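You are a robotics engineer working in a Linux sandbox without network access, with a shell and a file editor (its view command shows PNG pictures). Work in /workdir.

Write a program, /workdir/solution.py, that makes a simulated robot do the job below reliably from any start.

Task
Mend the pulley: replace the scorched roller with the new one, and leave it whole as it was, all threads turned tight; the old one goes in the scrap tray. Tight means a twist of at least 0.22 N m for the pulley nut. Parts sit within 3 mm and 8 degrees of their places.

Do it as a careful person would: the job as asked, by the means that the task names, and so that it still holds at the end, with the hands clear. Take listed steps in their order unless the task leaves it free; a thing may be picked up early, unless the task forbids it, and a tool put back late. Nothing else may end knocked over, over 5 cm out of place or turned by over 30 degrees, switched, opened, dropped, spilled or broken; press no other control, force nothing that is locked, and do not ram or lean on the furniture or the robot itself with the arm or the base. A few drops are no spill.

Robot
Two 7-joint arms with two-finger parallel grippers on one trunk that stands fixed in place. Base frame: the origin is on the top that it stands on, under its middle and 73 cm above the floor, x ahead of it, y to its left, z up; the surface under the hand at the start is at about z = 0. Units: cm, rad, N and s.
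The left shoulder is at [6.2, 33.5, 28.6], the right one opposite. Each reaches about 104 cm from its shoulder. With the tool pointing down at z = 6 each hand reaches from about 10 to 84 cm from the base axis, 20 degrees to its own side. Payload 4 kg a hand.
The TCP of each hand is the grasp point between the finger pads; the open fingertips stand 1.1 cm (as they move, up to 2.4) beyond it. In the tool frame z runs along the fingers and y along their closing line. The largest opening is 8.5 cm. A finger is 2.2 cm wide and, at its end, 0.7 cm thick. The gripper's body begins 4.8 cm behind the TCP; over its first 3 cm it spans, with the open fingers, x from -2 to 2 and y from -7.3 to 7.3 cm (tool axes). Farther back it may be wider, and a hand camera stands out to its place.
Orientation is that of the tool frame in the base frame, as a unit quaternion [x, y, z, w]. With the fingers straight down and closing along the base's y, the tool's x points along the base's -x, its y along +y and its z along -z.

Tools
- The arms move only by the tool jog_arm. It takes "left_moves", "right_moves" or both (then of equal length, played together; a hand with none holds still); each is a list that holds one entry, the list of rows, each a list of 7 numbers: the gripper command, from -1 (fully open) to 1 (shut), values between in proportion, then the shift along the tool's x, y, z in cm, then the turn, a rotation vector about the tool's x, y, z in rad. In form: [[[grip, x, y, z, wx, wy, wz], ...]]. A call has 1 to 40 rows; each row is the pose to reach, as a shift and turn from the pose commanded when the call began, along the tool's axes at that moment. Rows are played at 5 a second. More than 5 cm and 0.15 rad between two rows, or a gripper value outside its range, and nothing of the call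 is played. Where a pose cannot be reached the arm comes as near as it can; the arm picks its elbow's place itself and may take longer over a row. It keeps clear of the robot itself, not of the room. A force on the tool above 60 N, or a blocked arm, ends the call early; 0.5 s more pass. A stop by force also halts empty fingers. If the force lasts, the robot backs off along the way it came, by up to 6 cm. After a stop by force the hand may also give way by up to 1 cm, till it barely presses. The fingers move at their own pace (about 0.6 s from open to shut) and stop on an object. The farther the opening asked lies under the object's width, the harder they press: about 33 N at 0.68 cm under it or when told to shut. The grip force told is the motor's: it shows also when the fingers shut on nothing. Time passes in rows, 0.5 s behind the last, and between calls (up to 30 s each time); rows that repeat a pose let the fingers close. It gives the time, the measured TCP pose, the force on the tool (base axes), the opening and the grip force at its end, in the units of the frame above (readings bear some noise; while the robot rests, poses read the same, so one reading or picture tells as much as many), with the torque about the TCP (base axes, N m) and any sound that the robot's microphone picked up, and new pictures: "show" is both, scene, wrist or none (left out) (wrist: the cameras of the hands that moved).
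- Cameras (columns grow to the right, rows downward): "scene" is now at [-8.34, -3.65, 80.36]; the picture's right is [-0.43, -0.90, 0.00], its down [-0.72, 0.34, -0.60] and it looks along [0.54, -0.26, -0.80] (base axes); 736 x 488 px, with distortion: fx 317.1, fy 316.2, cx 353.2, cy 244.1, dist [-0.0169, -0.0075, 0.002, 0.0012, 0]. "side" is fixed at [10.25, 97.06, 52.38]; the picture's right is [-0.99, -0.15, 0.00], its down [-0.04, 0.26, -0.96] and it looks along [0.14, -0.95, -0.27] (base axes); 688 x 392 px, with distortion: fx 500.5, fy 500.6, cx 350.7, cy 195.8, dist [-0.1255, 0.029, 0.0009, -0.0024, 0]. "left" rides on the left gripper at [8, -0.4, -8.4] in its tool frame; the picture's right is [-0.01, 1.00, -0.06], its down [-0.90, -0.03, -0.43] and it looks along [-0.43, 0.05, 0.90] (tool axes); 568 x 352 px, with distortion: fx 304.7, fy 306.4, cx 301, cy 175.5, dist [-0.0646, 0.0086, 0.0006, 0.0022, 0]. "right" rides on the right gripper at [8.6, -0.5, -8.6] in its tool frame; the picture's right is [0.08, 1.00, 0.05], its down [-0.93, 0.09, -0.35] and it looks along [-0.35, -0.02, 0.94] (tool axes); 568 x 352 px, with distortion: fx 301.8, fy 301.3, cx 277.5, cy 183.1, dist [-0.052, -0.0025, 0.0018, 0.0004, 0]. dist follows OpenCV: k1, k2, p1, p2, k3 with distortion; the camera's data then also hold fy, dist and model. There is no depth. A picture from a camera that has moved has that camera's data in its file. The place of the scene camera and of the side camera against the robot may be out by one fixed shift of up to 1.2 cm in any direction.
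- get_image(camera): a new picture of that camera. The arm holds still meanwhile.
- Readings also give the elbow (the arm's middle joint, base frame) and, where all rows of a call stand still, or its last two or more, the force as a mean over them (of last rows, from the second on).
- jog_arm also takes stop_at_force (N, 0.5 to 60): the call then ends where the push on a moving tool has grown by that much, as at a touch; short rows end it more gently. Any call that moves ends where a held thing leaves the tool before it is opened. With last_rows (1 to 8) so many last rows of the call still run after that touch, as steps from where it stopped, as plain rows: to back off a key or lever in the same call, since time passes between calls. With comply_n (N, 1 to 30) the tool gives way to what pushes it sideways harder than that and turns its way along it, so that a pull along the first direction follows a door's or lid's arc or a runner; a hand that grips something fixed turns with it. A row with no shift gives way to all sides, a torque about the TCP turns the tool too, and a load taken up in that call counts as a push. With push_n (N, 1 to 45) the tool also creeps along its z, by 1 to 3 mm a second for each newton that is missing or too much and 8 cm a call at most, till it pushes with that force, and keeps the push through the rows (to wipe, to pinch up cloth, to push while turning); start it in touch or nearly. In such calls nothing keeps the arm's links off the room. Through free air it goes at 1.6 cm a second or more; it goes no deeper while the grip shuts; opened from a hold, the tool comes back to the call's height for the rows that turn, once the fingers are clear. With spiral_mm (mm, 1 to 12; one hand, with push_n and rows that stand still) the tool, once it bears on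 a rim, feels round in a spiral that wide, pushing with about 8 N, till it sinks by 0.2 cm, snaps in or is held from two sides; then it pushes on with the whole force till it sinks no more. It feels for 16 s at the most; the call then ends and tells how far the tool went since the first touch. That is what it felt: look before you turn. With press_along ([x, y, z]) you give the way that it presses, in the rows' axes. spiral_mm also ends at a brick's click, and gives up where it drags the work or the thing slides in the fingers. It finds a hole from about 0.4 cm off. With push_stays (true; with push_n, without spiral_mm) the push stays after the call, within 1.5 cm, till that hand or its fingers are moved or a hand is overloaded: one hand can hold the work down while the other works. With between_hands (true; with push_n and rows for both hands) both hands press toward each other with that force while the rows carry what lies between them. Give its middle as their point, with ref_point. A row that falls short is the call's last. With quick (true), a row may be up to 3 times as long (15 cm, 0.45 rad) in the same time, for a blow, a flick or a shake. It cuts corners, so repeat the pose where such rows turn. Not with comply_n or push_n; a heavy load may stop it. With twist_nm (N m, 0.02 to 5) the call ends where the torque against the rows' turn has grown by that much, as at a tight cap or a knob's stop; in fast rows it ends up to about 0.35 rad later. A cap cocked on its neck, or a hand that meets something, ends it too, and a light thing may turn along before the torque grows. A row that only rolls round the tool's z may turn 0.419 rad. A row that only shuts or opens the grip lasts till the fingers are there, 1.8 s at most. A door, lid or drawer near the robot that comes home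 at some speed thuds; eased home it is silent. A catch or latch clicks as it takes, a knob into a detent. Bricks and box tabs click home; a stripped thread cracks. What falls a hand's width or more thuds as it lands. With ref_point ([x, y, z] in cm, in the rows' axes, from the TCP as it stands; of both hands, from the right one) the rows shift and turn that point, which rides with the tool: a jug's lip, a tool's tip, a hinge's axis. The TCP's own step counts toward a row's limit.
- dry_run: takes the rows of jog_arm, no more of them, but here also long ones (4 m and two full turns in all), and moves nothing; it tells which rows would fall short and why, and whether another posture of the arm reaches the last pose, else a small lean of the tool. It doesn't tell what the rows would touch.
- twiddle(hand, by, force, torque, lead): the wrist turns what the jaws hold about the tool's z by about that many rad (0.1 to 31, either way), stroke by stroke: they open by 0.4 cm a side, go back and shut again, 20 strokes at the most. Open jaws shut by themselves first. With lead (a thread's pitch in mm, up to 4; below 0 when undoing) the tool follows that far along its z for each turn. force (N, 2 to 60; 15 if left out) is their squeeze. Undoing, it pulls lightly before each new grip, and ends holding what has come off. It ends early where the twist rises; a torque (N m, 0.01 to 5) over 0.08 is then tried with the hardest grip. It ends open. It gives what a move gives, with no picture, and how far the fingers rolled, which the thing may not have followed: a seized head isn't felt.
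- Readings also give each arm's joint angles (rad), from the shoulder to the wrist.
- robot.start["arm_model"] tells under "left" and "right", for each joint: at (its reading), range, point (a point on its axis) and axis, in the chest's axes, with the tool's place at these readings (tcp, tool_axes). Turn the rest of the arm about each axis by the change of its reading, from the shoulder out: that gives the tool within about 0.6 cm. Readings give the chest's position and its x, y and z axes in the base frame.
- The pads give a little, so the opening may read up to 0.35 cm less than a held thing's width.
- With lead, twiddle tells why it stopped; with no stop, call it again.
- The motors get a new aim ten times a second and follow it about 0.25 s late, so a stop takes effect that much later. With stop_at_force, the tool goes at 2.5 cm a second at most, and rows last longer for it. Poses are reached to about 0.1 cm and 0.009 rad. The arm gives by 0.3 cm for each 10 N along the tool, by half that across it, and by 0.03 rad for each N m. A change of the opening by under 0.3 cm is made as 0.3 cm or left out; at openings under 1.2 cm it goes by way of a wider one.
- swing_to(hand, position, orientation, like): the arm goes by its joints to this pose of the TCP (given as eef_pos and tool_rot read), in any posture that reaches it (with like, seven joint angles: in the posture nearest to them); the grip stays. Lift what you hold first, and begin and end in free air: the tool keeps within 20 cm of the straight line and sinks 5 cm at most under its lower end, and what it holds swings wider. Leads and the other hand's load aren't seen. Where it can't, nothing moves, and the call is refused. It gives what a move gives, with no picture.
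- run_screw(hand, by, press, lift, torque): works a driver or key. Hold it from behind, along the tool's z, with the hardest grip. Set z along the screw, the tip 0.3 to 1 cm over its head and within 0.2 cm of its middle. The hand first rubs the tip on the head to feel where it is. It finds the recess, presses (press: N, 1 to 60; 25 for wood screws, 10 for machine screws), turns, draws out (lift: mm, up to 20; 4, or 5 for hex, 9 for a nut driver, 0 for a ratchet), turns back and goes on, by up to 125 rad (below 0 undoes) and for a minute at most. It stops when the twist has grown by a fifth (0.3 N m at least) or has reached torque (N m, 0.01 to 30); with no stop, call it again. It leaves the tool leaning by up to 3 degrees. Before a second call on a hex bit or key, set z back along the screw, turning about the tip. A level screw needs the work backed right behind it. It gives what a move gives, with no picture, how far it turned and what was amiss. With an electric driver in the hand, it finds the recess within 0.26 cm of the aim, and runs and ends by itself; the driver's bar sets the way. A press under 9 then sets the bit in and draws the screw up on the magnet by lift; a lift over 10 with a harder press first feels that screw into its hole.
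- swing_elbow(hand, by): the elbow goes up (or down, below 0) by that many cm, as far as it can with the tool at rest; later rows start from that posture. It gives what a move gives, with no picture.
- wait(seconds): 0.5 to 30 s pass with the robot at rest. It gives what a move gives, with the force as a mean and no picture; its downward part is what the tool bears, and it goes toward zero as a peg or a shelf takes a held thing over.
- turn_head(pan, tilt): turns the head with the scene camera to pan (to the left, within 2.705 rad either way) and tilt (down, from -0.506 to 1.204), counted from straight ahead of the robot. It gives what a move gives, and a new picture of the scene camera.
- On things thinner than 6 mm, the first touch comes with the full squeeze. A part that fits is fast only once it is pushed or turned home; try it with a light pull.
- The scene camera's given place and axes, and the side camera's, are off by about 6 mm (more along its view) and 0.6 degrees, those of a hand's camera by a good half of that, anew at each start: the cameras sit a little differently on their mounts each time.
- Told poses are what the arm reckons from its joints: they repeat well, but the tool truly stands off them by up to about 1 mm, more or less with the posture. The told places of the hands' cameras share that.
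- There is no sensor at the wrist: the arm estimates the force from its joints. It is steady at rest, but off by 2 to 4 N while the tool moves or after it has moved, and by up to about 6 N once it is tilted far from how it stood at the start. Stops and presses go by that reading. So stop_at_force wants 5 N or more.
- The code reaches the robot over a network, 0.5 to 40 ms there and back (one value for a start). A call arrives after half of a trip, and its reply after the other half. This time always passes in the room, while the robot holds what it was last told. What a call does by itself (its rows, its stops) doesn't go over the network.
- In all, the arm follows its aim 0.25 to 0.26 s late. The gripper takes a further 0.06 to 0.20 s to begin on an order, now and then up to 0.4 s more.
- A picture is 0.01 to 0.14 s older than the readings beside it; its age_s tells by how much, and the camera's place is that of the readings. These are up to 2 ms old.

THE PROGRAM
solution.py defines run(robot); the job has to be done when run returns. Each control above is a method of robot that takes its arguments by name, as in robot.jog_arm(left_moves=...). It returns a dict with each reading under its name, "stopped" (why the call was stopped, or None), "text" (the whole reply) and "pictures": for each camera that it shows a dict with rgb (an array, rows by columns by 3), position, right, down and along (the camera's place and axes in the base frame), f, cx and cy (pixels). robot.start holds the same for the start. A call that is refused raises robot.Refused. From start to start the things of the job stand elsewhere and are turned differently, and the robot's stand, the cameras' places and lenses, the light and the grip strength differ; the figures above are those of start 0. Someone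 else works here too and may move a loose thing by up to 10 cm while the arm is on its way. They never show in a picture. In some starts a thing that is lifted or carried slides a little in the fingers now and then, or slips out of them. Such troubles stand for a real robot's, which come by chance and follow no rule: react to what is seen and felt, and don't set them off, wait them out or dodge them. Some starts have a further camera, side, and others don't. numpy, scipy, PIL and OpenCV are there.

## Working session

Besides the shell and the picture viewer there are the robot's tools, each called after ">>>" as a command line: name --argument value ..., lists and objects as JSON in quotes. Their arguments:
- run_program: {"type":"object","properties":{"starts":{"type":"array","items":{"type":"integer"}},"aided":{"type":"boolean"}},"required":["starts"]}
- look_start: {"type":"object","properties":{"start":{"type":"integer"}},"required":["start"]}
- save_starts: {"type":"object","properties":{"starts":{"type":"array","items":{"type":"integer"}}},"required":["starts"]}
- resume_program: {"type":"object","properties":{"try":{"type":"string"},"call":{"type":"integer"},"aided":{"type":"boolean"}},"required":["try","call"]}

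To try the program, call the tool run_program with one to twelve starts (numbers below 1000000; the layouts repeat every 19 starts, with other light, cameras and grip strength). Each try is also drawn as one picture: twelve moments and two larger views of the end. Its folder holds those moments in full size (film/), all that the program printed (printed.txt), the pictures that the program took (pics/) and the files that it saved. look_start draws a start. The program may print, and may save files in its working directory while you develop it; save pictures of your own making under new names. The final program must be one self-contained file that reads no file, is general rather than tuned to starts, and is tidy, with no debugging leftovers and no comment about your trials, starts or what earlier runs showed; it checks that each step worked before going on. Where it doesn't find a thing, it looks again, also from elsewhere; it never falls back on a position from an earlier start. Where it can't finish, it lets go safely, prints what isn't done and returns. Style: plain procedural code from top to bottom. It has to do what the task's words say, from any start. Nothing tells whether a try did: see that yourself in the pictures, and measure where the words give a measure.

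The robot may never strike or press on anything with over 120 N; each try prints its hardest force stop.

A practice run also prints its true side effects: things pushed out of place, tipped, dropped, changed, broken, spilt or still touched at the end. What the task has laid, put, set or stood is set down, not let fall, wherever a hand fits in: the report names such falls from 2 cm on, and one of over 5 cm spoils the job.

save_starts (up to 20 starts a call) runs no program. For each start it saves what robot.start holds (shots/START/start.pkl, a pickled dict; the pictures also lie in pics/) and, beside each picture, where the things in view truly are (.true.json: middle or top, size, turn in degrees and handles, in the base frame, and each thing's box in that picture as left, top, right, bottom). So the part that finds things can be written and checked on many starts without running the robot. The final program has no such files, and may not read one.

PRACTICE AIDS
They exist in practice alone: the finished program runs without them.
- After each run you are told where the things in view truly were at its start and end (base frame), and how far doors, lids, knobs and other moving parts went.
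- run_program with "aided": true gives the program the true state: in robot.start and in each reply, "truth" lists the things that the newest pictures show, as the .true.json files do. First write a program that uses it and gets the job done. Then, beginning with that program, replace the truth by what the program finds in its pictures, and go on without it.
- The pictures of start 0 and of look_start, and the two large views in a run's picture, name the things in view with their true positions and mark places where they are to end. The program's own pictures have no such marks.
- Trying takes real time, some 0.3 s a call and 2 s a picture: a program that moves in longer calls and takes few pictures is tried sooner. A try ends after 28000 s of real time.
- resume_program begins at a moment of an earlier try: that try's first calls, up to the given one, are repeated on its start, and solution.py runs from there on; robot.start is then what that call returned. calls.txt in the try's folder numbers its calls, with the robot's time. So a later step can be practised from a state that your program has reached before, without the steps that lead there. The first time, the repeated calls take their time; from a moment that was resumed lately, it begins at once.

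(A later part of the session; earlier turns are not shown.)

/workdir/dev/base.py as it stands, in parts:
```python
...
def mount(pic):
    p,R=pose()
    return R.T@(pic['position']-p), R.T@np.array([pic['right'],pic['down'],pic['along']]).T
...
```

```bash
cd /workdir; mkdir -p src; cat > src/00_head.py <<'E'
"""Mend the pulley: take its stack off the shaft, swap the scorched roller, and build it up again.

Lengths are in cm and angles in rad. A pose is [x, y, z, yaw, lean] of the point between the
fingertips. The pulley's measures are nominal ones; they are multiplied by job.scale, which is measured.
"""
from types import SimpleNamespace

import cv2
import numpy as np
from scipy import ndimage
from scipy.optimize import least_squares
from scipy.spatial.transform import Rotation

TURN = 2 * np.pi
TIP = 2.38                  # nearly shut fingertips beyond the TCP
WIDEST = 8.5
NEAREST, FARTHEST = 25.0, 70.0      # reach from a shoulder with the fingers pointing down
WRIST_GAP = 0.3             # kept between the last joint and half a turn

PULLEY_HEIGHT = 12.1        # from the board to the shaft's end; depths count down from that end
PLATE_RADIUS, PLATE_THICKNESS = 5.88, 0.3
SEAT_RADIUS, SEAT_DEPTH = 3.6, 6.7
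ROLLER_RADIUS, ROLLER_LENGTH = 1.0, 1.5
PITCH = 0.15
TIGHT = 0.22

# From the top down. width: where gripped; radius: the widest; hold: fingertips above the underside.
STACK = {
    "nut": SimpleNamespace(depth=1.5, height=1.2, width=1.9, radius=1.25, hold=0.45),
    "washer": SimpleNamespace(depth=2.0, height=0.5, width=2.67, radius=1.35, hold=0.03),
    "dog": SimpleNamespace(depth=2.9, height=0.9, width=3.08, radius=1.56, hold=0.1),
    "spacer": SimpleNamespace(depth=3.9, height=1.0, width=2.36, radius=1.2, hold=0.15),
    "plate": SimpleNamespace(depth=5.5, height=1.6, width=3.38, radius=PLATE_RADIUS, hold=0.6),
}

job = SimpleNamespace()


class Failed(Exception):
    """A step did not work."""


class Dropped(Failed):
    """The held thing has left the fingers."""


# ---------------------------------------------------------------- geometry

def unit(angle):
    return np.stack([np.cos(angle), np.sin(angle)], -1)


def wrap(angle, period=TURN):
    return (angle + period / 2) % period - period / 2


def apart(a, b):
    """Distance as seen from above."""
    return np.linalg.norm(np.asarray(a, float)[..., :2] - np.asarray(b, float)[..., :2], axis=-1)


def tool_axes(yaw, lean=0.0):
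    """At yaw 0 the camera is on the robot's side of the fingers; a lean raises it over them."""
    return Rotation.from_euler("ZY", [yaw, np.pi + lean]).as_matrix()


def shoulder(hand=None):
    return np.array(job.robot.start["arm_model"][hand or job.arm.name]["point"][0][:2])


def bearing(place):
    d = np.asarray(place[:2]) - shoulder()
    return np.arctan2(d[1], d[0])


def wrist_angle(place, yaw):
    """Yaw counted from the arm's direction: the last joint's ends lie near 0 and a whole turn."""
    return (yaw - bearing(place)) % TURN


def wrist_allows(place, yaw):
    return abs(wrist_angle(place, yaw) - np.pi) < np.pi - WRIST_GAP


def reach_margin(place, hand=None):
    r = apart(place, shoulder(hand))
    return np.minimum(r - NEAREST, FARTHEST - r)


E
cat > src/10_motion.py <<'E'
# ---------------------------------------------------------------- moving

def reading(name):
    return job.now[f"{job.arm.name}_{name}"]


def measured_tcp():
    return np.array(reading("eef_pos")), Rotation.from_quat(reading("tool_rot")).as_matrix()


def measured():
    place, axes = measured_tcp()
    return np.r_[place + TIP * axes[:, 2], np.arctan2(-axes[0, 1], axes[1, 1]), np.arcsin(axes[2, 0])]


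def forget_aim():
    """Rows count from the commanded pose, which is not told: take it anew from the measured one."""
    job.arm.aim, job.arm.goal, job.arm.aim_samples = measured_tcp(), measured(), 1


def refine_aim():
    """After a move through free air, average what is left between the aim and the reading."""
    arm = job.arm
    arm.aim_samples += 1
    gain = max(1 / arm.aim_samples, 0.2)
    (place, axes), (seen_place, seen_axes) = arm.aim, measured_tcp()
    error = Rotation.from_matrix(seen_axes @ axes.T).as_rotvec()
    arm.aim = place + gain * (seen_place - place), Rotation.from_rotvec(gain * error).as_matrix() @ axes


def use_arm(name):
    if name not in job.arms:
        job.arm = job.arms[name] = SimpleNamespace(name=name, width=WIDEST, held=None, camera_fix=np.zeros(6))
        forget_aim()
        place, axes = measured_tcp()
        shot = job.robot.start["pictures"].get(name) or job.robot.get_image(camera=name)["pictures"][name]
        job.arm.camera_mount = axes.T @ (shot["position"] - place) - [0, 0, TIP]
    job.arm = job.arms[name]


def poses_through(goals, step, turn):
    """Poses along straight lines through the goals; the hand turns the way that its wrist allows."""
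    poses, last = [], job.arm.goal
    for goal in goals:
        goal = np.r_[goal, 0.0][:5]
        wrist = wrist_angle(last, last[3]), wrist_angle(goal, goal[3])
        for count in range(max(1, int(np.ceil(np.linalg.norm((goal - last)[:3]) / step - 1e-6))), 200):
            line = np.linspace(last, goal, count + 1)
            line[:, 3] = np.linspace(*wrist, count + 1) + [bearing(pose) for pose in line]
            if np.linalg.norm(np.diff(line[:, 3:], axis=0), axis=1).max() <= turn:
                break
        poses += list(line[1:])
        last = goal
    return poses


def rows_for(poses):
    place, axes = job.arm.aim
    grip = float(np.clip(1 - 2 * job.arm.width / WIDEST, -1, 1))
    rows = []
    for pose in poses:
        to = tool_axes(*pose[3:])
        shift = axes.T @ (pose[:3] - TIP * to[:, 2] - place)
        rows.append([grip, *shift.tolist(), *Rotation.from_matrix(axes.T @ to).as_rotvec().tolist()])
    return rows


def aim_at(pose):
    axes = tool_axes(*pose[3:])
    job.arm.goal, job.arm.aim = pose, (pose[:3] - TIP * axes[:, 2], axes)


def jog(rows, **options):
    """Play rows; raises if the held thing is gone or the arm was kept from its way."""
    arm = job.arm
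    job.now = job.robot.jog_arm(**{f"{arm.name}_moves": [rows]}, **options)
    why = job.now["stopped"] or ""
    if arm.held and ("held thing" in why or reading("opening") < 0.4 * arm.held_width):
        name, arm.held = arm.held, None
        forget_aim()
        job.places[name] = arm.goal[:3].copy()
        job.astray.add(name)
        raise Dropped(f"the {name} slipped out of the fingers")
    if "out of reach" in job.now["text"] or "limit" in why or "blocked" in why or "held thing" in why:
        forget_aim()
        raise Failed(why or "a pose is out of reach")
    return why


def move(*goals, width=None, step=4.4, turn=0.135, hold=0, touch=None, free=True):
    """Go through the goals. With touch (N), stop at such a push, and tell whether there was one."""
    if width is not None:
        job.arm.width = width
    poses = poses_through(goals, step, turn)
    poses += [poses[-1]] * hold
    for first in range(0, len(poses), 40):
        part, origin = poses[first:first + 40], job.arm.goal
        if jog(rows_for(part), **({"stop_at_force": touch} if touch else {})):
            line = (part[-1] - origin)[:3]
            share = (measured() - origin)[:3] @ line / max(line @ line, 1e-6)
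            aim_at(np.r_[origin[:3] + share * line, part[-1][3:]])
            return True
        aim_at(part[-1])
    if free and not touch:
        refine_aim()
    return False


def at_height(z):
    pose = job.arm.goal.copy()
    pose[2] = z
    return pose


def feel_down(lowest, step=0.2, force=6):
    """Lower until something is really in the way; gives the fingertips' height there, or None."""
    for _ in range(6):
        if not move(at_height(lowest), step=step, touch=force) and measured()[2] < lowest + 0.15:
            return None
        height = measured()[2]
        move(at_height(height - 0.25), hold=1, free=False)
        if measured()[2] > height - 0.1:
            return measured()[2]
    return measured()[2]


def jaws(width):
    """Set the opening, and give it once the fingers have come to rest."""
    job.arm.width = width
    for _ in range(3):
        jog([rows_for([job.arm.goal])[0][:1] + [0.0] * 6])
        if abs(reading("opening") - width) < 0.32 or reading("grasp_force") > 15:
            break
    return reading("opening")


def roll(angle, rise=0.0, rate=0.41, pull=0.0, **options):
    """Turn the hand about the vertical, anticlockwise from above; then, maybe, pull upward."""
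    count = int(np.ceil(abs(angle) / rate))
    grip = rows_for([job.arm.goal])[0][0]
    rows = [[grip, 0.0, 0.0, -rise * s, 0.0, 0.0, -angle * s] for s in (np.arange(1, count + 1) / count).tolist()]
    if pull:
        rows += [[grip, 0.0, 0.0, -rise - pull, 0.0, 0.0, -angle]] * 2
    pose = job.arm.goal
    stopped = jog([[float(value) for value in row] for row in rows], **options)
    if stopped:
        turned = wrist_angle(pose, measured()[3]) - wrist_angle(pose, pose[3])
        aim_at(pose + [0, 0, rise * turned / angle, turned, 0])
        job.arm.aim_samples = 0
    else:
        aim_at(pose + [0, 0, rise + pull, angle, 0])
    return bool(stopped)


def swing(pose):
    """Go by the joints to a pose high in the air, with the elbow up."""
    axes, side = tool_axes(*pose[3:]), 1 if job.arm.name == "right" else -1
    like = [side * bearing(pose), 0.4, 0, 1.5, 0, 1.3, side * (wrist_angle(pose, pose[3]) - np.pi)]
    job.now = job.robot.swing_to(hand=job.arm.name, position=(pose[:3] - TIP * axes[:, 2]).tolist(),
                                 orientation=Rotation.from_matrix(axes).as_quat().tolist(),
                                 like=[float(angle) for angle in like])
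    forget_aim()


def posture_is_good():
    joints, pose = reading("joint angles"), measured()
    side = 1 if job.arm.name == "right" else -1
    upright = side * (wrist_angle(pose, pose[3]) - np.pi)
    return abs(joints[2]) < 0.9 and abs(joints[4]) < 0.45 and abs(joints[6] - upright) < 0.7


def go_aloft(pose):
    """Reach a pose above everything on the bench, setting the arm's posture right if need be."""
    if posture_is_good():
        try:
            move(at_height(max(job.arm.goal[2], 22.0)), pose)
            return
        except Failed:
            pass
    if job.arm.goal[2] < 22:
        move(at_height(24.0))
    swing(pose)


def rest_arm():
    """Take the hand up and to its own side."""
    side = np.sign(shoulder()[1])
    place = shoulder() + 34 * unit(0.65 * side)
    if job.arm.goal[2] < 25:
        move(at_height(32.0))
    pose = job.arm.goal
    rest = np.r_[place, 38.0, pose[3] + bearing(place) - bearing(pose), 0.0]
    try:
        move(rest)
    except Failed:
        swing(np.r_[rest[:3], bearing(place) + side, 0.0])


def camera_over(place, height, yaw, lean, back=0.0):
    """The pose that has the hand's camera at this height, over the place or somewhat back from it."""
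    camera = np.r_[np.asarray(place[:2]) - back * unit(yaw), height]
    return np.r_[camera - tool_axes(yaw, lean) @ job.arm.camera_mount, yaw, lean]


E
cat > src/20_cam.py <<'E'
# ---------------------------------------------------------------- pictures

def picture(camera=None):
    name = camera or job.arm.name
    shot = dict(job.robot.get_image(camera=name)["pictures"][name])
    shot["fix"] = job.arms[name].camera_fix if name in job.arms else np.zeros(6)
    return shot


def camera_pose(shot):
    """The camera's place and axes, corrected by the shift and turn found for its mount."""
    axes = np.array([shot["right"], shot["down"], shot["along"]], float)
    fix = shot.get("fix", np.zeros(6))
    return shot["position"] + fix[:3] @ axes, Rotation.from_rotvec(fix[3:]).as_matrix() @ axes


def project(shot, points):
    place, axes = camera_pose(shot)
    local = (np.asarray(points, float) - place) @ axes.T
    depth = np.maximum(local[..., 2], 1e-2)
    x, y = local[..., 0] / depth, local[..., 1] / depth
    k1, k2, p1, p2, k3 = shot.get("dist", np.zeros(5))
    r2 = np.minimum(x * x + y * y, 3.0)
    gain = 1 + r2 * (k1 + r2 * (k2 + r2 * k3)) + 2 * (p1 * np.clip(y, -2, 2) + p2 * np.clip(x, -2, 2))
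    return np.stack([shot["f"] * (x * gain + p2 * r2) + shot["cx"],
                     shot.get("fy", shot["f"]) * (y * gain + p1 * r2) + shot["cy"]], -1)


def along_sight(shot, points, z):
    """Where the camera's lines of sight through the points meet the level z."""
    place = camera_pose(shot)[0]
    rays = np.asarray(points, float) - place
    return place + rays * ((z - place[2]) / rays[..., 2])[..., None]


def colours(shot, points):
    """Colours (0 to 1) seen at a table of points; black outside the picture."""
    pixels = np.clip(project(shot, points), -9, 9999).astype(np.float32)
    return cv2.remap(shot["rgb"].astype(np.float32) / 255, pixels[..., 0], pixels[..., 1], cv2.INTER_LINEAR)


def level(xy, z):
    xy = np.asarray(xy, float)
    return np.concatenate([xy, np.broadcast_to(np.asarray(z, float), xy.shape[:-1])[..., None]], -1)


def grid(centre, z, half, cell):
    steps = np.arange(-int(half / cell), int(half / cell) + 1) * cell
    return level(np.stack(np.meshgrid(steps + centre[0], steps + centre[1], indexing="ij"), -1), z)


def blur(image, sigma):
    return cv2.GaussianBlur(image.astype(np.float32), (0, 0), sigma)


def hsv(image):
    """Hue in degrees, with red at 0 and not split; saturation; value."""
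    hue, saturation, value = cv2.split(cv2.cvtColor(image.astype(np.float32), cv2.COLOR_RGB2HSV))
    return np.where(hue > 300, hue - 360, hue), saturation, value


def ring_mean(image, cell, inner, outer):
    radius = apart(grid((0, 0), 0, outer + cell, cell), (0, 0))
    ring = ((radius >= inner) & (radius <= outer)).astype(np.float32)
    return cv2.filter2D(image.astype(np.float32), -1, ring / ring.sum(), borderType=cv2.BORDER_CONSTANT)


def peaks(score, points, count, gap):
    """The best places of a score, at least gap apart, as (score, point)."""
    score, found = score.copy(), []
    for _ in range(count):
        index = np.unravel_index(score.argmax(), score.shape)
        found.append((float(score[index]), points[index].copy()))
        score[apart(points, points[index]) < gap] = -np.inf
    return found


def pulley_candidates(shot):
    """Places that look like a patterned gold disc inside a grey rim, on a plain brown board."""
    cell = 0.25
    points = grid((40, 0), 8.0, 55, cell)
    hue, saturation, value = hsv(blur(colours(shot, points), 0.7))
    warm = (hue > 15) & (hue < 72) & (saturation > 0.24) & (value > 0.15)
    gold = warm & (hue > 25) & (saturation > 0.4)
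    light = np.log(value + 0.05)
    pattern = np.abs(light - blur(light, 3))
    score = (ring_mean(gold, cell, 2, 4.8) ** 2 * ring_mean(~warm, cell, 6, 8)
             * ring_mean(warm & (pattern < 0.04), cell, 10, 14)
             * np.minimum(ring_mean(pattern, cell, 0, 4.8) / 0.1, 1)
             * np.minimum(ring_mean(~warm, cell, 0, 3.5) / 0.08, 1))
    return [point for value, point in peaks(score, points, 3, 8) if value > 0.01]


E
cat > dev/trace.py <<'E'


# ---- dev tracing
import pickle as _pk, sys as _sys, time as _time
_N=[0]; _T={}
def _who():
    f=_sys._getframe(2); n=[]
    while f and len(n)<3:
        if f.f_code.co_name not in('move','run','<lambda>','_run','_jog2','<module>','_run_code','_run_module_as_main','run_path','_run_module_code'): n.append(f.f_code.co_name)
        f=f.f_back
    return '<'.join(n)
class _Spy:
    def __init__(s,r): s._r=r; s.start=r.start; s.Refused=r.Refused; s.log=open('trace.txt','w'); s.n=0
    def __getattr__(s,name):
        f=getattr(s._r,name)
        def g(**kw):
            s.n+=1
            r=f(**kw); who=_who()
            if name=='get_image':
                d=dict(r['pictures'][kw['camera']]); d.update(truth=r.get('truth'),who=who,pose=measured(),fix=job.arm.camera_fix if kw['camera']==job.arm.name else np.zeros(6),held=job.arm.held,
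                    state={k:v for k,v in vars(job).items() if k in('scale','centre','top','spin','board','places','work_yaw','stage')})
                fn='p%03d_%s.pkl'%(s.n,'_'.join(who.split('<')[1:])); _pk.dump(d,open(fn,'wb'))
                print(s.n,'PIC',fn,file=s.log)
                for t in r.get('truth') or []:
                    if 'centre' not in t or 'tilt' not in t or t['name'] in('pulley leaflet','pulley board'): continue
                    nm=t['name']
                    if nm=='roller':
                        if 4<t['centre'][2]<7.6: continue
                    v=(t['centre'],t['yaw'],t['tilt']); o=_T.get(nm)
                    if o is None or np.abs(np.subtract(o[0],v[0])).max()>0.15 or abs(o[1]-v[1])>2 or abs(o[2]-v[2])>2:
                        _T[nm]=v; print('      TRUE',nm,*v,file=s.log)
            elif name!='dry_run':
                h=job.arm.name; old=job.now; job.now=r; m=measured(); job.now=old
                ex=[l for l in r['text'].split('\n') if not l.startswith(('time','left_','right_','chest','head','left joints','right joints','stopped','stops so far'))]
                print(s.n,r['time'],h[0],who.replace('jog<',''),'[%.2f %.2f %.2f] %.1f'%(*m[:3],np.degrees(m[3])),'F',*r[h+'_wrist_force'],'T',r[h+'_ft_torque'][2],'w',r[h+'_opening'],round(r[h+'_grasp_force']),'q%.1f'%r[h+'_joint angles'][4],(r['stopped'] or '').split('): ')[-1][:50],' / '.join(ex)[:200],file=s.log)
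            s.log.flush()
            return r
        return g
def note(*a):
    a=[np.round(x,2).tolist() if isinstance(x,(np.ndarray,float,np.floating)) else x for x in a]
    print('   #',*a,file=job.robot.log)
_run=run
def run(robot):
    t=_time.time()
    _run(_Spy(robot))
    print('real %.0f s, cpu %.0f'%(_time.time()-t,_time.process_time()))
E
cat > dev/c1.py <<'E'
def run(robot):
    job.robot, job.now, job.arms = robot, robot.start, {}
    use_arm('left'); use_arm('right')
    c=pulley_candidates(robot.start['pictures']['scene'])[0]
    T={t['name']:t for t in robot.start['truth'] if 'centre' in t and t['centre'][2]<4}
    rest_arm(); use_arm('left')
    def a(): picture('scene')
    yaw=max(0,bearing(c)+0.6)
    go_aloft(camera_over(c,45,yaw,0.2,3))
    def over(): return picture()
    s=over(); a(); c=pulley_candidates(s)[0]
    def near(): return picture()
    y=bearing(c)+1.2
    move([*c[:2],18,y]); near()
    roll(np.pi); near()
    T={t['name']:t for t in robot.get_image(camera='scene')['truth']+robot.start['truth'] if 'centre' in t and t['centre'][2]<4}
    p=T['roller']['centre']
    def roller(): picture()
    move(camera_over(p,27,1.5,0.2,2)); roller()
    move([*p[:2],15,1.5],[*p[:2],6.5,1.5]); roller()
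E
cat src/00_head.py src/10_motion.py src/20_cam.py dev/c1.py dev/trace.py > solution.py; python3 -c "
exec(open('solution.py').read()); print(tool_axes(0.3,0.2).round(3))
from scipy.spatial.transform import Rotation as Rot
print((Rot.from_rotvec([0,0,.3]).as_matrix()@np.diag([-1.,1,-1])@Rot.from_rotvec([0,.2,0]).as_matrix()).round(3))"
```

```text
[[-0.936 -0.296 -0.19 ]
 [-0.29   0.955 -0.059]
 [ 0.199 -0.    -0.98 ]]
[[-0.936 -0.296 -0.19 ]
 [-0.29   0.955 -0.059]
 [ 0.199  0.    -0.98 ]]
```

>>> run_program --starts '[2,4,8,13]' --aided true

```text
start 2: the program ran to its end; ended at 14 s after 13 calls; force stops 0; side effects: none; picture: runs/013_start2/film.png
truly, at the start (base frame, cm): roller middle [26.5, -0.3, 5.8], turned -75.0 degrees; roller middle [37.1, 6.8, 1.7], turned -31.0 degrees; roller middle [23.3, 0.7, 5.8], turned -135.0 degrees; ramp plate middle [25.6, 3.1, 7.7], turned -75.0 degrees; starter dog middle [25.6, 3.1, 9.8], turned -75.0 degrees; bronze spacer middle [25.6, 3.1, 8.9], turned -75.0 degrees; thrust washer middle [25.6, 3.1, 10.5], turned -75.0 degrees; pulley nut middle [25.6, 3.1, 11.3], turned -75.0 degrees; scrap tray top [34.3, -9.7, 1.1], turned 102.0 degrees; pulley leaflet middle [50.6, 3.5, 12.2], turned -79.0 degrees; scrap tray middle [34.3, -9.7, 1.9], turned 102.0 degrees; sliding sheave middle [25.6, 3.1, 6.4], turned -75.0 degrees; pulley board middle [24.5, 4.0, 0.3], turned -81.0 degrees
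truly, at the end (base frame, cm): roller middle [26.5, -0.3, 5.8], turned -75.0 degrees; roller middle [37.1, 6.8, 1.7], turned -31.0 degrees; roller middle [23.3, 0.7, 5.8], turned -135.0 degrees; ramp plate middle [25.6, 3.1, 7.7], turned -75.0 degrees; starter dog middle [25.6, 3.1, 9.8], turned -75.0 degrees; bronze spacer middle [25.6, 3.1, 8.9], turned -75.0 degrees; pulley nut middle [25.6, 3.1, 11.3], turned -75.0 degrees; scrap tray top [34.3, -9.7, 1.1], turned 102.0 degrees; pulley leaflet middle [50.6, 3.5, 12.2], turned -79.0 degrees; sliding sheave middle [25.6, 3.1, 6.4], turned -75.0 degrees; pulley board middle [24.5, 4.0, 0.3], turned -81.0 degrees; scrap tray middle [34.3, -9.7, 1.9], turned 102.0 degrees
real 13 s, cpu 1

start 4: the program ran to its end; ended at 16 s after 13 calls; force stops 0; side effects: none; picture: runs/013_start4/film.png
truly, at the start (base frame, cm): roller middle [22.4, -13.1, 1.5], turned -94.0 degrees; roller middle [31.5, 4.2, 5.8], turned 84.0 degrees; roller middle [28.5, 2.8, 5.8], turned 144.0 degrees; ramp plate middle [31.1, 0.9, 7.7], turned -96.0 degrees; starter dog middle [31.2, 0.9, 9.8], turned -96.0 degrees; bronze spacer middle [31.2, 0.9, 8.9], turned -96.0 degrees; thrust washer middle [31.2, 0.9, 10.4], turned -96.0 degrees; pulley nut middle [31.2, 0.9, 11.2], turned -96.0 degrees; scrap tray top [35.1, -17.5, 1.2], turned 133.0 degrees; pulley leaflet middle [57.0, -1.8, 12.7], turned -96.0 degrees; degreaser spray middle [59.6, 35.1, 13.1], turned -170.0 degrees; scrap tray middle [35.1, -17.5, 2.0], turned 133.0 degrees; sliding sheave middle [31.2, 0.9, 6.4], turned -96.0 degrees; welding rod box middle [41.2, -41.0, 8.3], turned 119.0 degrees; heat paint can middle [56.0, -39.6, 9.8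], turned 105.0 degrees; pulley board middle [31.2, 0.9, 0.4], turned -96.0 degrees
truly, at the end (base frame, cm): roller middle [22.4, -13.1, 1.5], turned -94.0 degrees; roller middle [31.5, 4.2, 5.8], turned 84.0 degrees; roller middle [28.5, 2.8, 5.8], turned 144.0 degrees; roller middle [28.2, -0.5, 5.8], turned -156.0 degrees; ramp plate middle [31.1, 0.9, 7.7], turned -96.0 degrees; starter dog middle [31.2, 0.9, 9.8], turned -96.0 degrees; bronze spacer middle [31.2, 0.9, 8.9], turned -96.0 degrees; thrust washer middle [31.2, 0.9, 10.4], turned -96.0 degrees; pulley nut middle [31.2, 0.9, 11.2], turned -96.0 degrees; scorched roller middle [30.8, -2.5, 5.8], turned -96.0 degrees; scrap tray top [35.1, -17.5, 1.2], turned 133.0 degrees; scrap tray middle [35.1, -17.5, 2.0], turned 133.0 degrees; sliding sheave middle [31.2, 0.9, 6.4], turned -96.0 degrees; pulley board middle [31.2, 0.9, 0.4], turned -96.0 degrees; welding rod box middle [41.2, -41.0, 8.3], turned 119.0 degrees; pulley leaflet middle [57.0, -1.8, 12.7], turned -96.0 degrees
real 14 s, cpu 1

start 8: the program ran to its end; ended at 14 s after 13 calls; force stops 0; side effects: none; picture: runs/013_start8/film.png
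truly, at the start (base frame, cm): roller middle [21.3, -4.9, 6.2], turned -107.0 degrees; roller middle [15.6, -12.7, 1.6], turned -86.0 degrees; ramp plate middle [22.3, -1.2, 8.3], turned -107.0 degrees; starter dog middle [22.4, -1.2, 10.6], turned -107.0 degrees; bronze spacer middle [22.4, -1.3, 9.6], turned -107.0 degrees; thrust washer middle [22.4, -1.2, 11.3], turned -107.0 degrees; pulley nut middle [22.4, -1.3, 12.4], turned -115.0 degrees; scrap tray top [25.2, -20.7, 0.9], turned 49.0 degrees; degreaser spray middle [36.6, -42.9, 12.8], turned 61.0 degrees; pulley leaflet middle [47.3, -1.8, 12.2], turned -95.0 degrees; scrap tray middle [25.2, -20.7, 1.7], turned 49.0 degrees; sliding sheave middle [22.4, -1.3, 6.9], turned -107.0 degrees; fork oil bottle middle [46.5, 37.5, 10.2], turned 97.0 degrees
truly, at the end (base frame, cm): roller middle [21.3, -4.9, 6.2], turned -107.0 degrees; roller middle [15.5, -12.7, 1.6], turned -86.0 degrees; ramp plate middle [22.3, -1.2, 8.3], turned -107.0 degrees; starter dog middle [22.4, -1.2, 10.6], turned -107.0 degrees; bronze spacer middle [22.4, -1.3, 9.6], turned -107.0 degrees; thrust washer middle [22.4, -1.2, 11.3], turned -107.0 degrees; pulley nut middle [22.4, -1.3, 12.4], turned -115.0 degrees; scrap tray top [25.2, -20.7, 0.9], turned 49.0 degrees; sliding sheave middle [22.4, -1.3, 6.9], turned -107.0 degrees; scrap tray middle [25.2, -20.7, 1.7], turned 49.0 degrees; pulley board middle [21.5, 0.5, 0.1], turned -95.0 degrees; pulley leaflet middle [47.3, -1.8, 12.2], turned -95.0 degrees; degreaser spray middle [36.6, -42.9, 12.8], turned 61.0 degrees
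real 13 s, cpu 1

start 13: the program ran to its end; ended at 18 s after 13 calls; force stops 0; side effects: none; picture: runs/013_start13/film.png
truly, at the start (base frame, cm): roller middle [34.9, 9.6, 6.3], turned -79.0 degrees; roller middle [32.4, -2.0, 1.8], turned 15.0 degrees; roller middle [31.4, 10.8, 6.3], turned -139.0 degrees; ramp plate middle [34.2, 13.2, 8.4], turned -79.0 degrees; starter dog middle [34.2, 13.2, 10.7], turned -79.0 degrees; bronze spacer middle [34.2, 13.2, 9.7], turned -79.0 degrees; thrust washer middle [34.2, 13.2, 11.4], turned -79.0 degrees; pulley nut middle [34.2, 13.2, 12.5], turned -49.0 degrees; scrap tray top [41.6, -2.0, 1.1], turned 156.0 degrees; welding rod box middle [40.6, -22.5, 8.3], turned 89.0 degrees; sliding sheave middle [34.2, 13.2, 7.0], turned -79.0 degrees; pulley leaflet middle [59.1, 14.5, 12.3], turned -83.0 degrees; scrap tray middle [41.6, -2.0, 1.9], turned 156.0 degrees; pulley board middle [33.3, 12.7, 0.3], turned -83.0 degrees
truly, at the end (base frame, cm): roller middle [34.9, 9.6, 6.3], turned -79.0 degrees; roller middle [32.4, -2.0, 1.8], turned 15.0 degrees; roller middle [31.4, 10.8, 6.3], turned -139.0 degrees; ramp plate middle [34.2, 13.2, 8.4], turned -79.0 degrees; starter dog middle [34.2, 13.2, 10.7], turned -79.0 degrees; bronze spacer middle [34.2, 13.2, 9.7], turned -79.0 degrees; thrust washer middle [34.2, 13.2, 11.4], turned -79.0 degrees; pulley nut middle [34.2, 13.2, 12.5], turned -49.0 degrees; scrap tray top [41.6, -2.0, 1.1], turned 156.0 degrees; scrap tray middle [41.6, -2.0, 1.9], turned 156.0 degrees; sliding sheave middle [34.2, 13.2, 7.0], turned -79.0 degrees; pulley board middle [33.3, 12.7, 0.3], turned -83.0 degrees; welding rod box middle [40.6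, -22.5, 8.3], turned 89.0 degrees; pulley leaflet middle [59.1, 14.5, 12.3], turned -83.0 degrees
real 16 s, cpu 1
```

```bash
cd /workdir; ls runs; grep -v "TRUE\|PIC" runs/*_start13/trace.txt runs/*_start8/trace.txt -h
```

```text
002_start0
004_start0
005_start0
006_start0
007_start0
008_start0
009_start0
010_start0
013_start13
013_start2
013_start4
013_start8
1 3.3 r rest_arm [32.98 -53.60 37.93] -78.6 F 0.0 2.3 2.9 T 0.17 w 8.53 0 q-0.0  
2 7.9 l swing<go_aloft [35.27 13.66 32.79] 0.1 F -1.5 0.3 -1.7 T -0.2 w 8.53 0 q-0.1  
5 9.6 l jog [34.56 12.73 17.99] 33.2 F -0.4 -0.1 -0.7 T 0.12 w 8.53 0 q0.0  
7 12.5 l roll [34.52 12.67 18.07] -146.5 F -0.8 -0.8 -0.2 T -0.09 w 8.53 0 q-0.8  
10 16.5 l jog [32.31 1.74 14.74] 85.9 F -1.4 1.2 0.8 T -0.17 w 8.53 0 q-0.7  
12 17.9 l jog [32.39 -1.99 6.56] 85.9 F 0.0 0.5 0.8 T 0.02 w 8.53 0 q-0.7  
1 3.0 r rest_arm [33.18 -53.51 37.96] -51.1 F 0.3 1.0 1.0 T 0.09 w 8.51 0 q0.5  
2 5.1 l go_aloft [23.81 -0.10 32.89] 0.1 F -1.0 0.1 1.5 T 0.18 w 8.51 0 q-0.1  
5 6.6 l jog [22.19 -1.25 18.01] 4.2 F 1.8 -2.2 1.9 T 0.05 w 8.51 0 q0.1  
7 9.6 l roll [22.33 -1.26 18.00] -175.4 F -0.2 -2.5 1.1 T 0.01 w 8.51 0 q-0.8  
10 12.8 l jog [15.20 -8.77 14.93] 85.4 F -0.4 -1.4 0.3 T 0.17 w 8.51 0 q-0.7  
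12 14.2 l jog [15.63 -12.74 6.53] 86.0 F 0.0 -2.4 1.5 T 0.03 w 8.51 0 q-0.7  
```

```bash
cd /workdir && ls src dev runs
```

```text
dev:
base.py
c1.py
cam.py
e1.py
e2.py
e3.py
e4.py
e5.py
e6.py
e7.py
mot.py
trace.py
truth.py

runs:
002_start0
004_start0
005_start0
006_start0
007_start0
008_start0
009_start0
010_start0
013_start13
013_start2
013_start4
013_start8

src:
00_head.py
10_motion.py
20_cam.py
```

```bash
cd /workdir && cat src/00_head.py src/10_motion.py
```

```text
"""Mend the pulley: take its stack off the shaft, swap the scorched roller, and build it up again.

Lengths are in cm and angles in rad. A pose is [x, y, z, yaw, lean] of the point between the
fingertips. The pulley's measures are nominal ones; they are multiplied by job.scale, which is measured.
"""
from types import SimpleNamespace

import cv2
import numpy as np
from scipy import ndimage
from scipy.optimize import least_squares
from scipy.spatial.transform import Rotation

TURN = 2 * np.pi
TIP = 2.38                  # nearly shut fingertips beyond the TCP
WIDEST = 8.5
NEAREST, FARTHEST = 25.0, 70.0      # reach from a shoulder with the fingers pointing down
WRIST_GAP = 0.3             # kept between the last joint and half a turn

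PULLEY_HEIGHT = 12.1        # from the board to the shaft's end; depths count down from that end
PLATE_RADIUS, PLATE_THICKNESS = 5.88, 0.3
SEAT_RADIUS, SEAT_DEPTH = 3.6, 6.7
ROLLER_RADIUS, ROLLER_LENGTH = 1.0, 1.5
PITCH = 0.15
TIGHT = 0.22

# From the top down. width: where gripped; radius: the widest; hold: fingertips above the underside.
STACK = {
    "nut": SimpleNamespace(depth=1.5, height=1.2, width=1.9, radius=1.25, hold=0.45),
    "washer": SimpleNamespace(depth=2.0, height=0.5, width=2.67, radius=1.35, hold=0.03),
    "dog": SimpleNamespace(depth=2.9, height=0.9, width=3.08, radius=1.56, hold=0.1),
    "spacer": SimpleNamespace(depth=3.9, height=1.0, width=2.36, radius=1.2, hold=0.15),
    "plate": SimpleNamespace(depth=5.5, height=1.6, width=3.38, radius=PLATE_RADIUS, hold=0.6),
}

job = SimpleNamespace()


class Failed(Exception):
    """A step did not work."""


class Dropped(Failed):
    """The held thing has left the fingers."""


# ---------------------------------------------------------------- geometry

def unit(angle):
    return np.stack([np.cos(angle), np.sin(angle)], -1)


def wrap(angle, period=TURN):
    return (angle + period / 2) % period - period / 2


def apart(a, b):
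    """Distance as seen from above."""
    return np.linalg.norm(np.asarray(a, float)[..., :2] - np.asarray(b, float)[..., :2], axis=-1)


def tool_axes(yaw, lean=0.0):
    """At yaw 0 the camera is on the robot's side of the fingers; a lean raises it over them."""
    return Rotation.from_euler("ZY", [yaw, np.pi + lean]).as_matrix()


def shoulder(hand=None):
    return np.array(job.robot.start["arm_model"][hand or job.arm.name]["point"][0][:2])


def bearing(place):
    d = np.asarray(place[:2]) - shoulder()
    return np.arctan2(d[1], d[0])


def wrist_angle(place, yaw):
    """Yaw counted from the arm's direction: the last joint's ends lie near 0 and a whole turn."""
    return (yaw - bearing(place)) % TURN


def wrist_allows(place, yaw):
    return abs(wrist_angle(place, yaw) - np.pi) < np.pi - WRIST_GAP


def reach_margin(place, hand=None):
    r = apart(place, shoulder(hand))
    return np.minimum(r - NEAREST, FARTHEST - r)


# ---------------------------------------------------------------- moving

def reading(name):
    return job.now[f"{job.arm.name}_{name}"]


def measured_tcp():
    return np.array(reading("eef_pos")), Rotation.from_quat(reading("tool_rot")).as_matrix()


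def measured():
    place, axes = measured_tcp()
    return np.r_[place + TIP * axes[:, 2], np.arctan2(-axes[0, 1], axes[1, 1]), np.arcsin(axes[2, 0])]


def forget_aim():
    """Rows count from the commanded pose, which is not told: take it anew from the measured one."""
    job.arm.aim, job.arm.goal, job.arm.aim_samples = measured_tcp(), measured(), 1


def refine_aim():
    """After a move through free air, average what is left between the aim and the reading."""
    arm = job.arm
    arm.aim_samples += 1
    gain = max(1 / arm.aim_samples, 0.2)
    (place, axes), (seen_place, seen_axes) = arm.aim, measured_tcp()
    error = Rotation.from_matrix(seen_axes @ axes.T).as_rotvec()
    arm.aim = place + gain * (seen_place - place), Rotation.from_rotvec(gain * error).as_matrix() @ axes


def use_arm(name):
    if name not in job.arms:
        job.arm = job.arms[name] = SimpleNamespace(name=name, width=WIDEST, held=None, camera_fix=np.zeros(6))
        forget_aim()
        place, axes = measured_tcp()
        shot = job.robot.start["pictures"].get(name) or job.robot.get_image(camera=name)["pictures"][name]
        job.arm.camera_mount = axes.T @ (shot["position"] - place) - [0, 0, TIP]
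    job.arm = job.arms[name]


def poses_through(goals, step, turn):
    """Poses along straight lines through the goals; the hand turns the way that its wrist allows."""
    poses, last = [], job.arm.goal
    for goal in goals:
        goal = np.r_[goal, 0.0][:5]
        wrist = wrist_angle(last, last[3]), wrist_angle(goal, goal[3])
        for count in range(max(1, int(np.ceil(np.linalg.norm((goal - last)[:3]) / step - 1e-6))), 200):
            line = np.linspace(last, goal, count + 1)
            line[:, 3] = np.linspace(*wrist, count + 1) + [bearing(pose) for pose in line]
            if np.linalg.norm(np.diff(line[:, 3:], axis=0), axis=1).max() <= turn:
                break
        poses += list(line[1:])
        last = goal
    return poses


def rows_for(poses):
    place, axes = job.arm.aim
    grip = float(np.clip(1 - 2 * job.arm.width / WIDEST, -1, 1))
    rows = []
    for pose in poses:
        to = tool_axes(*pose[3:])
        shift = axes.T @ (pose[:3] - TIP * to[:, 2] - place)
        rows.append([grip, *shift.tolist(), *Rotation.from_matrix(axes.T @ to).as_rotvec().tolist()])
    return rows


def aim_at(pose):
    axes = tool_axes(*pose[3:])
    job.arm.goal, job.arm.aim = pose, (pose[:3] - TIP * axes[:, 2], axes)


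def jog(rows, **options):
    """Play rows; raises if the held thing is gone or the arm was kept from its way."""
    arm = job.arm
    job.now = job.robot.jog_arm(**{f"{arm.name}_moves": [rows]}, **options)
    why = job.now["stopped"] or ""
    if arm.held and ("held thing" in why or reading("opening") < 0.4 * arm.held_width):
        name, arm.held = arm.held, None
        forget_aim()
        job.places[name] = arm.goal[:3].copy()
        job.astray.add(name)
        raise Dropped(f"the {name} slipped out of the fingers")
    if "out of reach" in job.now["text"] or "limit" in why or "blocked" in why or "held thing" in why:
        forget_aim()
        raise Failed(why or "a pose is out of reach")
    return why


def move(*goals, width=None, step=4.4, turn=0.135, hold=0, touch=None, free=True):
    """Go through the goals. With touch (N), stop at such a push, and tell whether there was one."""
    if width is not None:
        job.arm.width = width
    poses = poses_through(goals, step, turn)
    poses += [poses[-1]] * hold
    for first in range(0, len(poses), 40):
        part, origin = poses[first:first + 40], job.arm.goal
        if jog(rows_for(part), **({"stop_at_force": touch} if touch else {})):
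            line = (part[-1] - origin)[:3]
            share = (measured() - origin)[:3] @ line / max(line @ line, 1e-6)
            aim_at(np.r_[origin[:3] + share * line, part[-1][3:]])
            return True
        aim_at(part[-1])
    if free and not touch:
        refine_aim()
    return False


def at_height(z):
    pose = job.arm.goal.copy()
    pose[2] = z
    return pose


def feel_down(lowest, step=0.2, force=6):
    """Lower until something is really in the way; gives the fingertips' height there, or None."""
    for _ in range(6):
        if not move(at_height(lowest), step=step, touch=force) and measured()[2] < lowest + 0.15:
            return None
        height = measured()[2]
        move(at_height(height - 0.25), hold=1, free=False)
        if measured()[2] > height - 0.1:
            return measured()[2]
    return measured()[2]


def jaws(width):
    """Set the opening, and give it once the fingers have come to rest."""
    job.arm.width = width
    for _ in range(3):
        jog([rows_for([job.arm.goal])[0][:1] + [0.0] * 6])
        if abs(reading("opening") - width) < 0.32 or reading("grasp_force") > 15:
            break
    return reading("opening")


def roll(angle, rise=0.0, rate=0.41, pull=0.0, **options):
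    """Turn the hand about the vertical, anticlockwise from above; then, maybe, pull upward."""
    count = int(np.ceil(abs(angle) / rate))
    grip = rows_for([job.arm.goal])[0][0]
    rows = [[grip, 0.0, 0.0, -rise * s, 0.0, 0.0, -angle * s] for s in (np.arange(1, count + 1) / count).tolist()]
    if pull:
        rows += [[grip, 0.0, 0.0, -rise - pull, 0.0, 0.0, -angle]] * 2
    pose = job.arm.goal
    stopped = jog([[float(value) for value in row] for row in rows], **options)
    if stopped:
        turned = wrist_angle(pose, measured()[3]) - wrist_angle(pose, pose[3])
        aim_at(pose + [0, 0, rise * turned / angle, turned, 0])
        job.arm.aim_samples = 0
    else:
        aim_at(pose + [0, 0, rise + pull, angle, 0])
    return bool(stopped)


def swing(pose):
    """Go by the joints to a pose high in the air, with the elbow up."""
    axes, side = tool_axes(*pose[3:]), 1 if job.arm.name == "right" else -1
    like = [side * bearing(pose), 0.4, 0, 1.5, 0, 1.3, side * (wrist_angle(pose, pose[3]) - np.pi)]
    job.now = job.robot.swing_to(hand=job.arm.name, position=(pose[:3] - TIP * axes[:, 2]).tolist(),
                                 orientation=Rotation.from_matrix(axes).as_quat().tolist(),
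                                 like=[float(angle) for angle in like])
    forget_aim()


def posture_is_good():
    joints, pose = reading("joint angles"), measured()
    side = 1 if job.arm.name == "right" else -1
    upright = side * (wrist_angle(pose, pose[3]) - np.pi)
    return abs(joints[2]) < 0.9 and abs(joints[4]) < 0.45 and abs(joints[6] - upright) < 0.7


def go_aloft(pose):
    """Reach a pose above everything on the bench, setting the arm's posture right if need be."""
    if posture_is_good():
        try:
            move(at_height(max(job.arm.goal[2], 22.0)), pose)
            return
        except Failed:
            pass
    if job.arm.goal[2] < 22:
        move(at_height(24.0))
    swing(pose)


def rest_arm():
    """Take the hand up and to its own side."""
    side = np.sign(shoulder()[1])
    place = shoulder() + 34 * unit(0.65 * side)
    if job.arm.goal[2] < 25:
        move(at_height(32.0))
    pose = job.arm.goal
    rest = np.r_[place, 38.0, pose[3] + bearing(place) - bearing(pose), 0.0]
    try:
        move(rest)
    except Failed:
        swing(np.r_[rest[:3], bearing(place) + side, 0.0])


def camera_over(place, height, yaw, lean, back=0.0):
    """The pose that has the hand's camera at this height, over the place or somewhat back from it."""
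    camera = np.r_[np.asarray(place[:2]) - back * unit(yaw), height]
    return np.r_[camera - tool_axes(yaw, lean) @ job.arm.camera_mount, yaw, lean]
```

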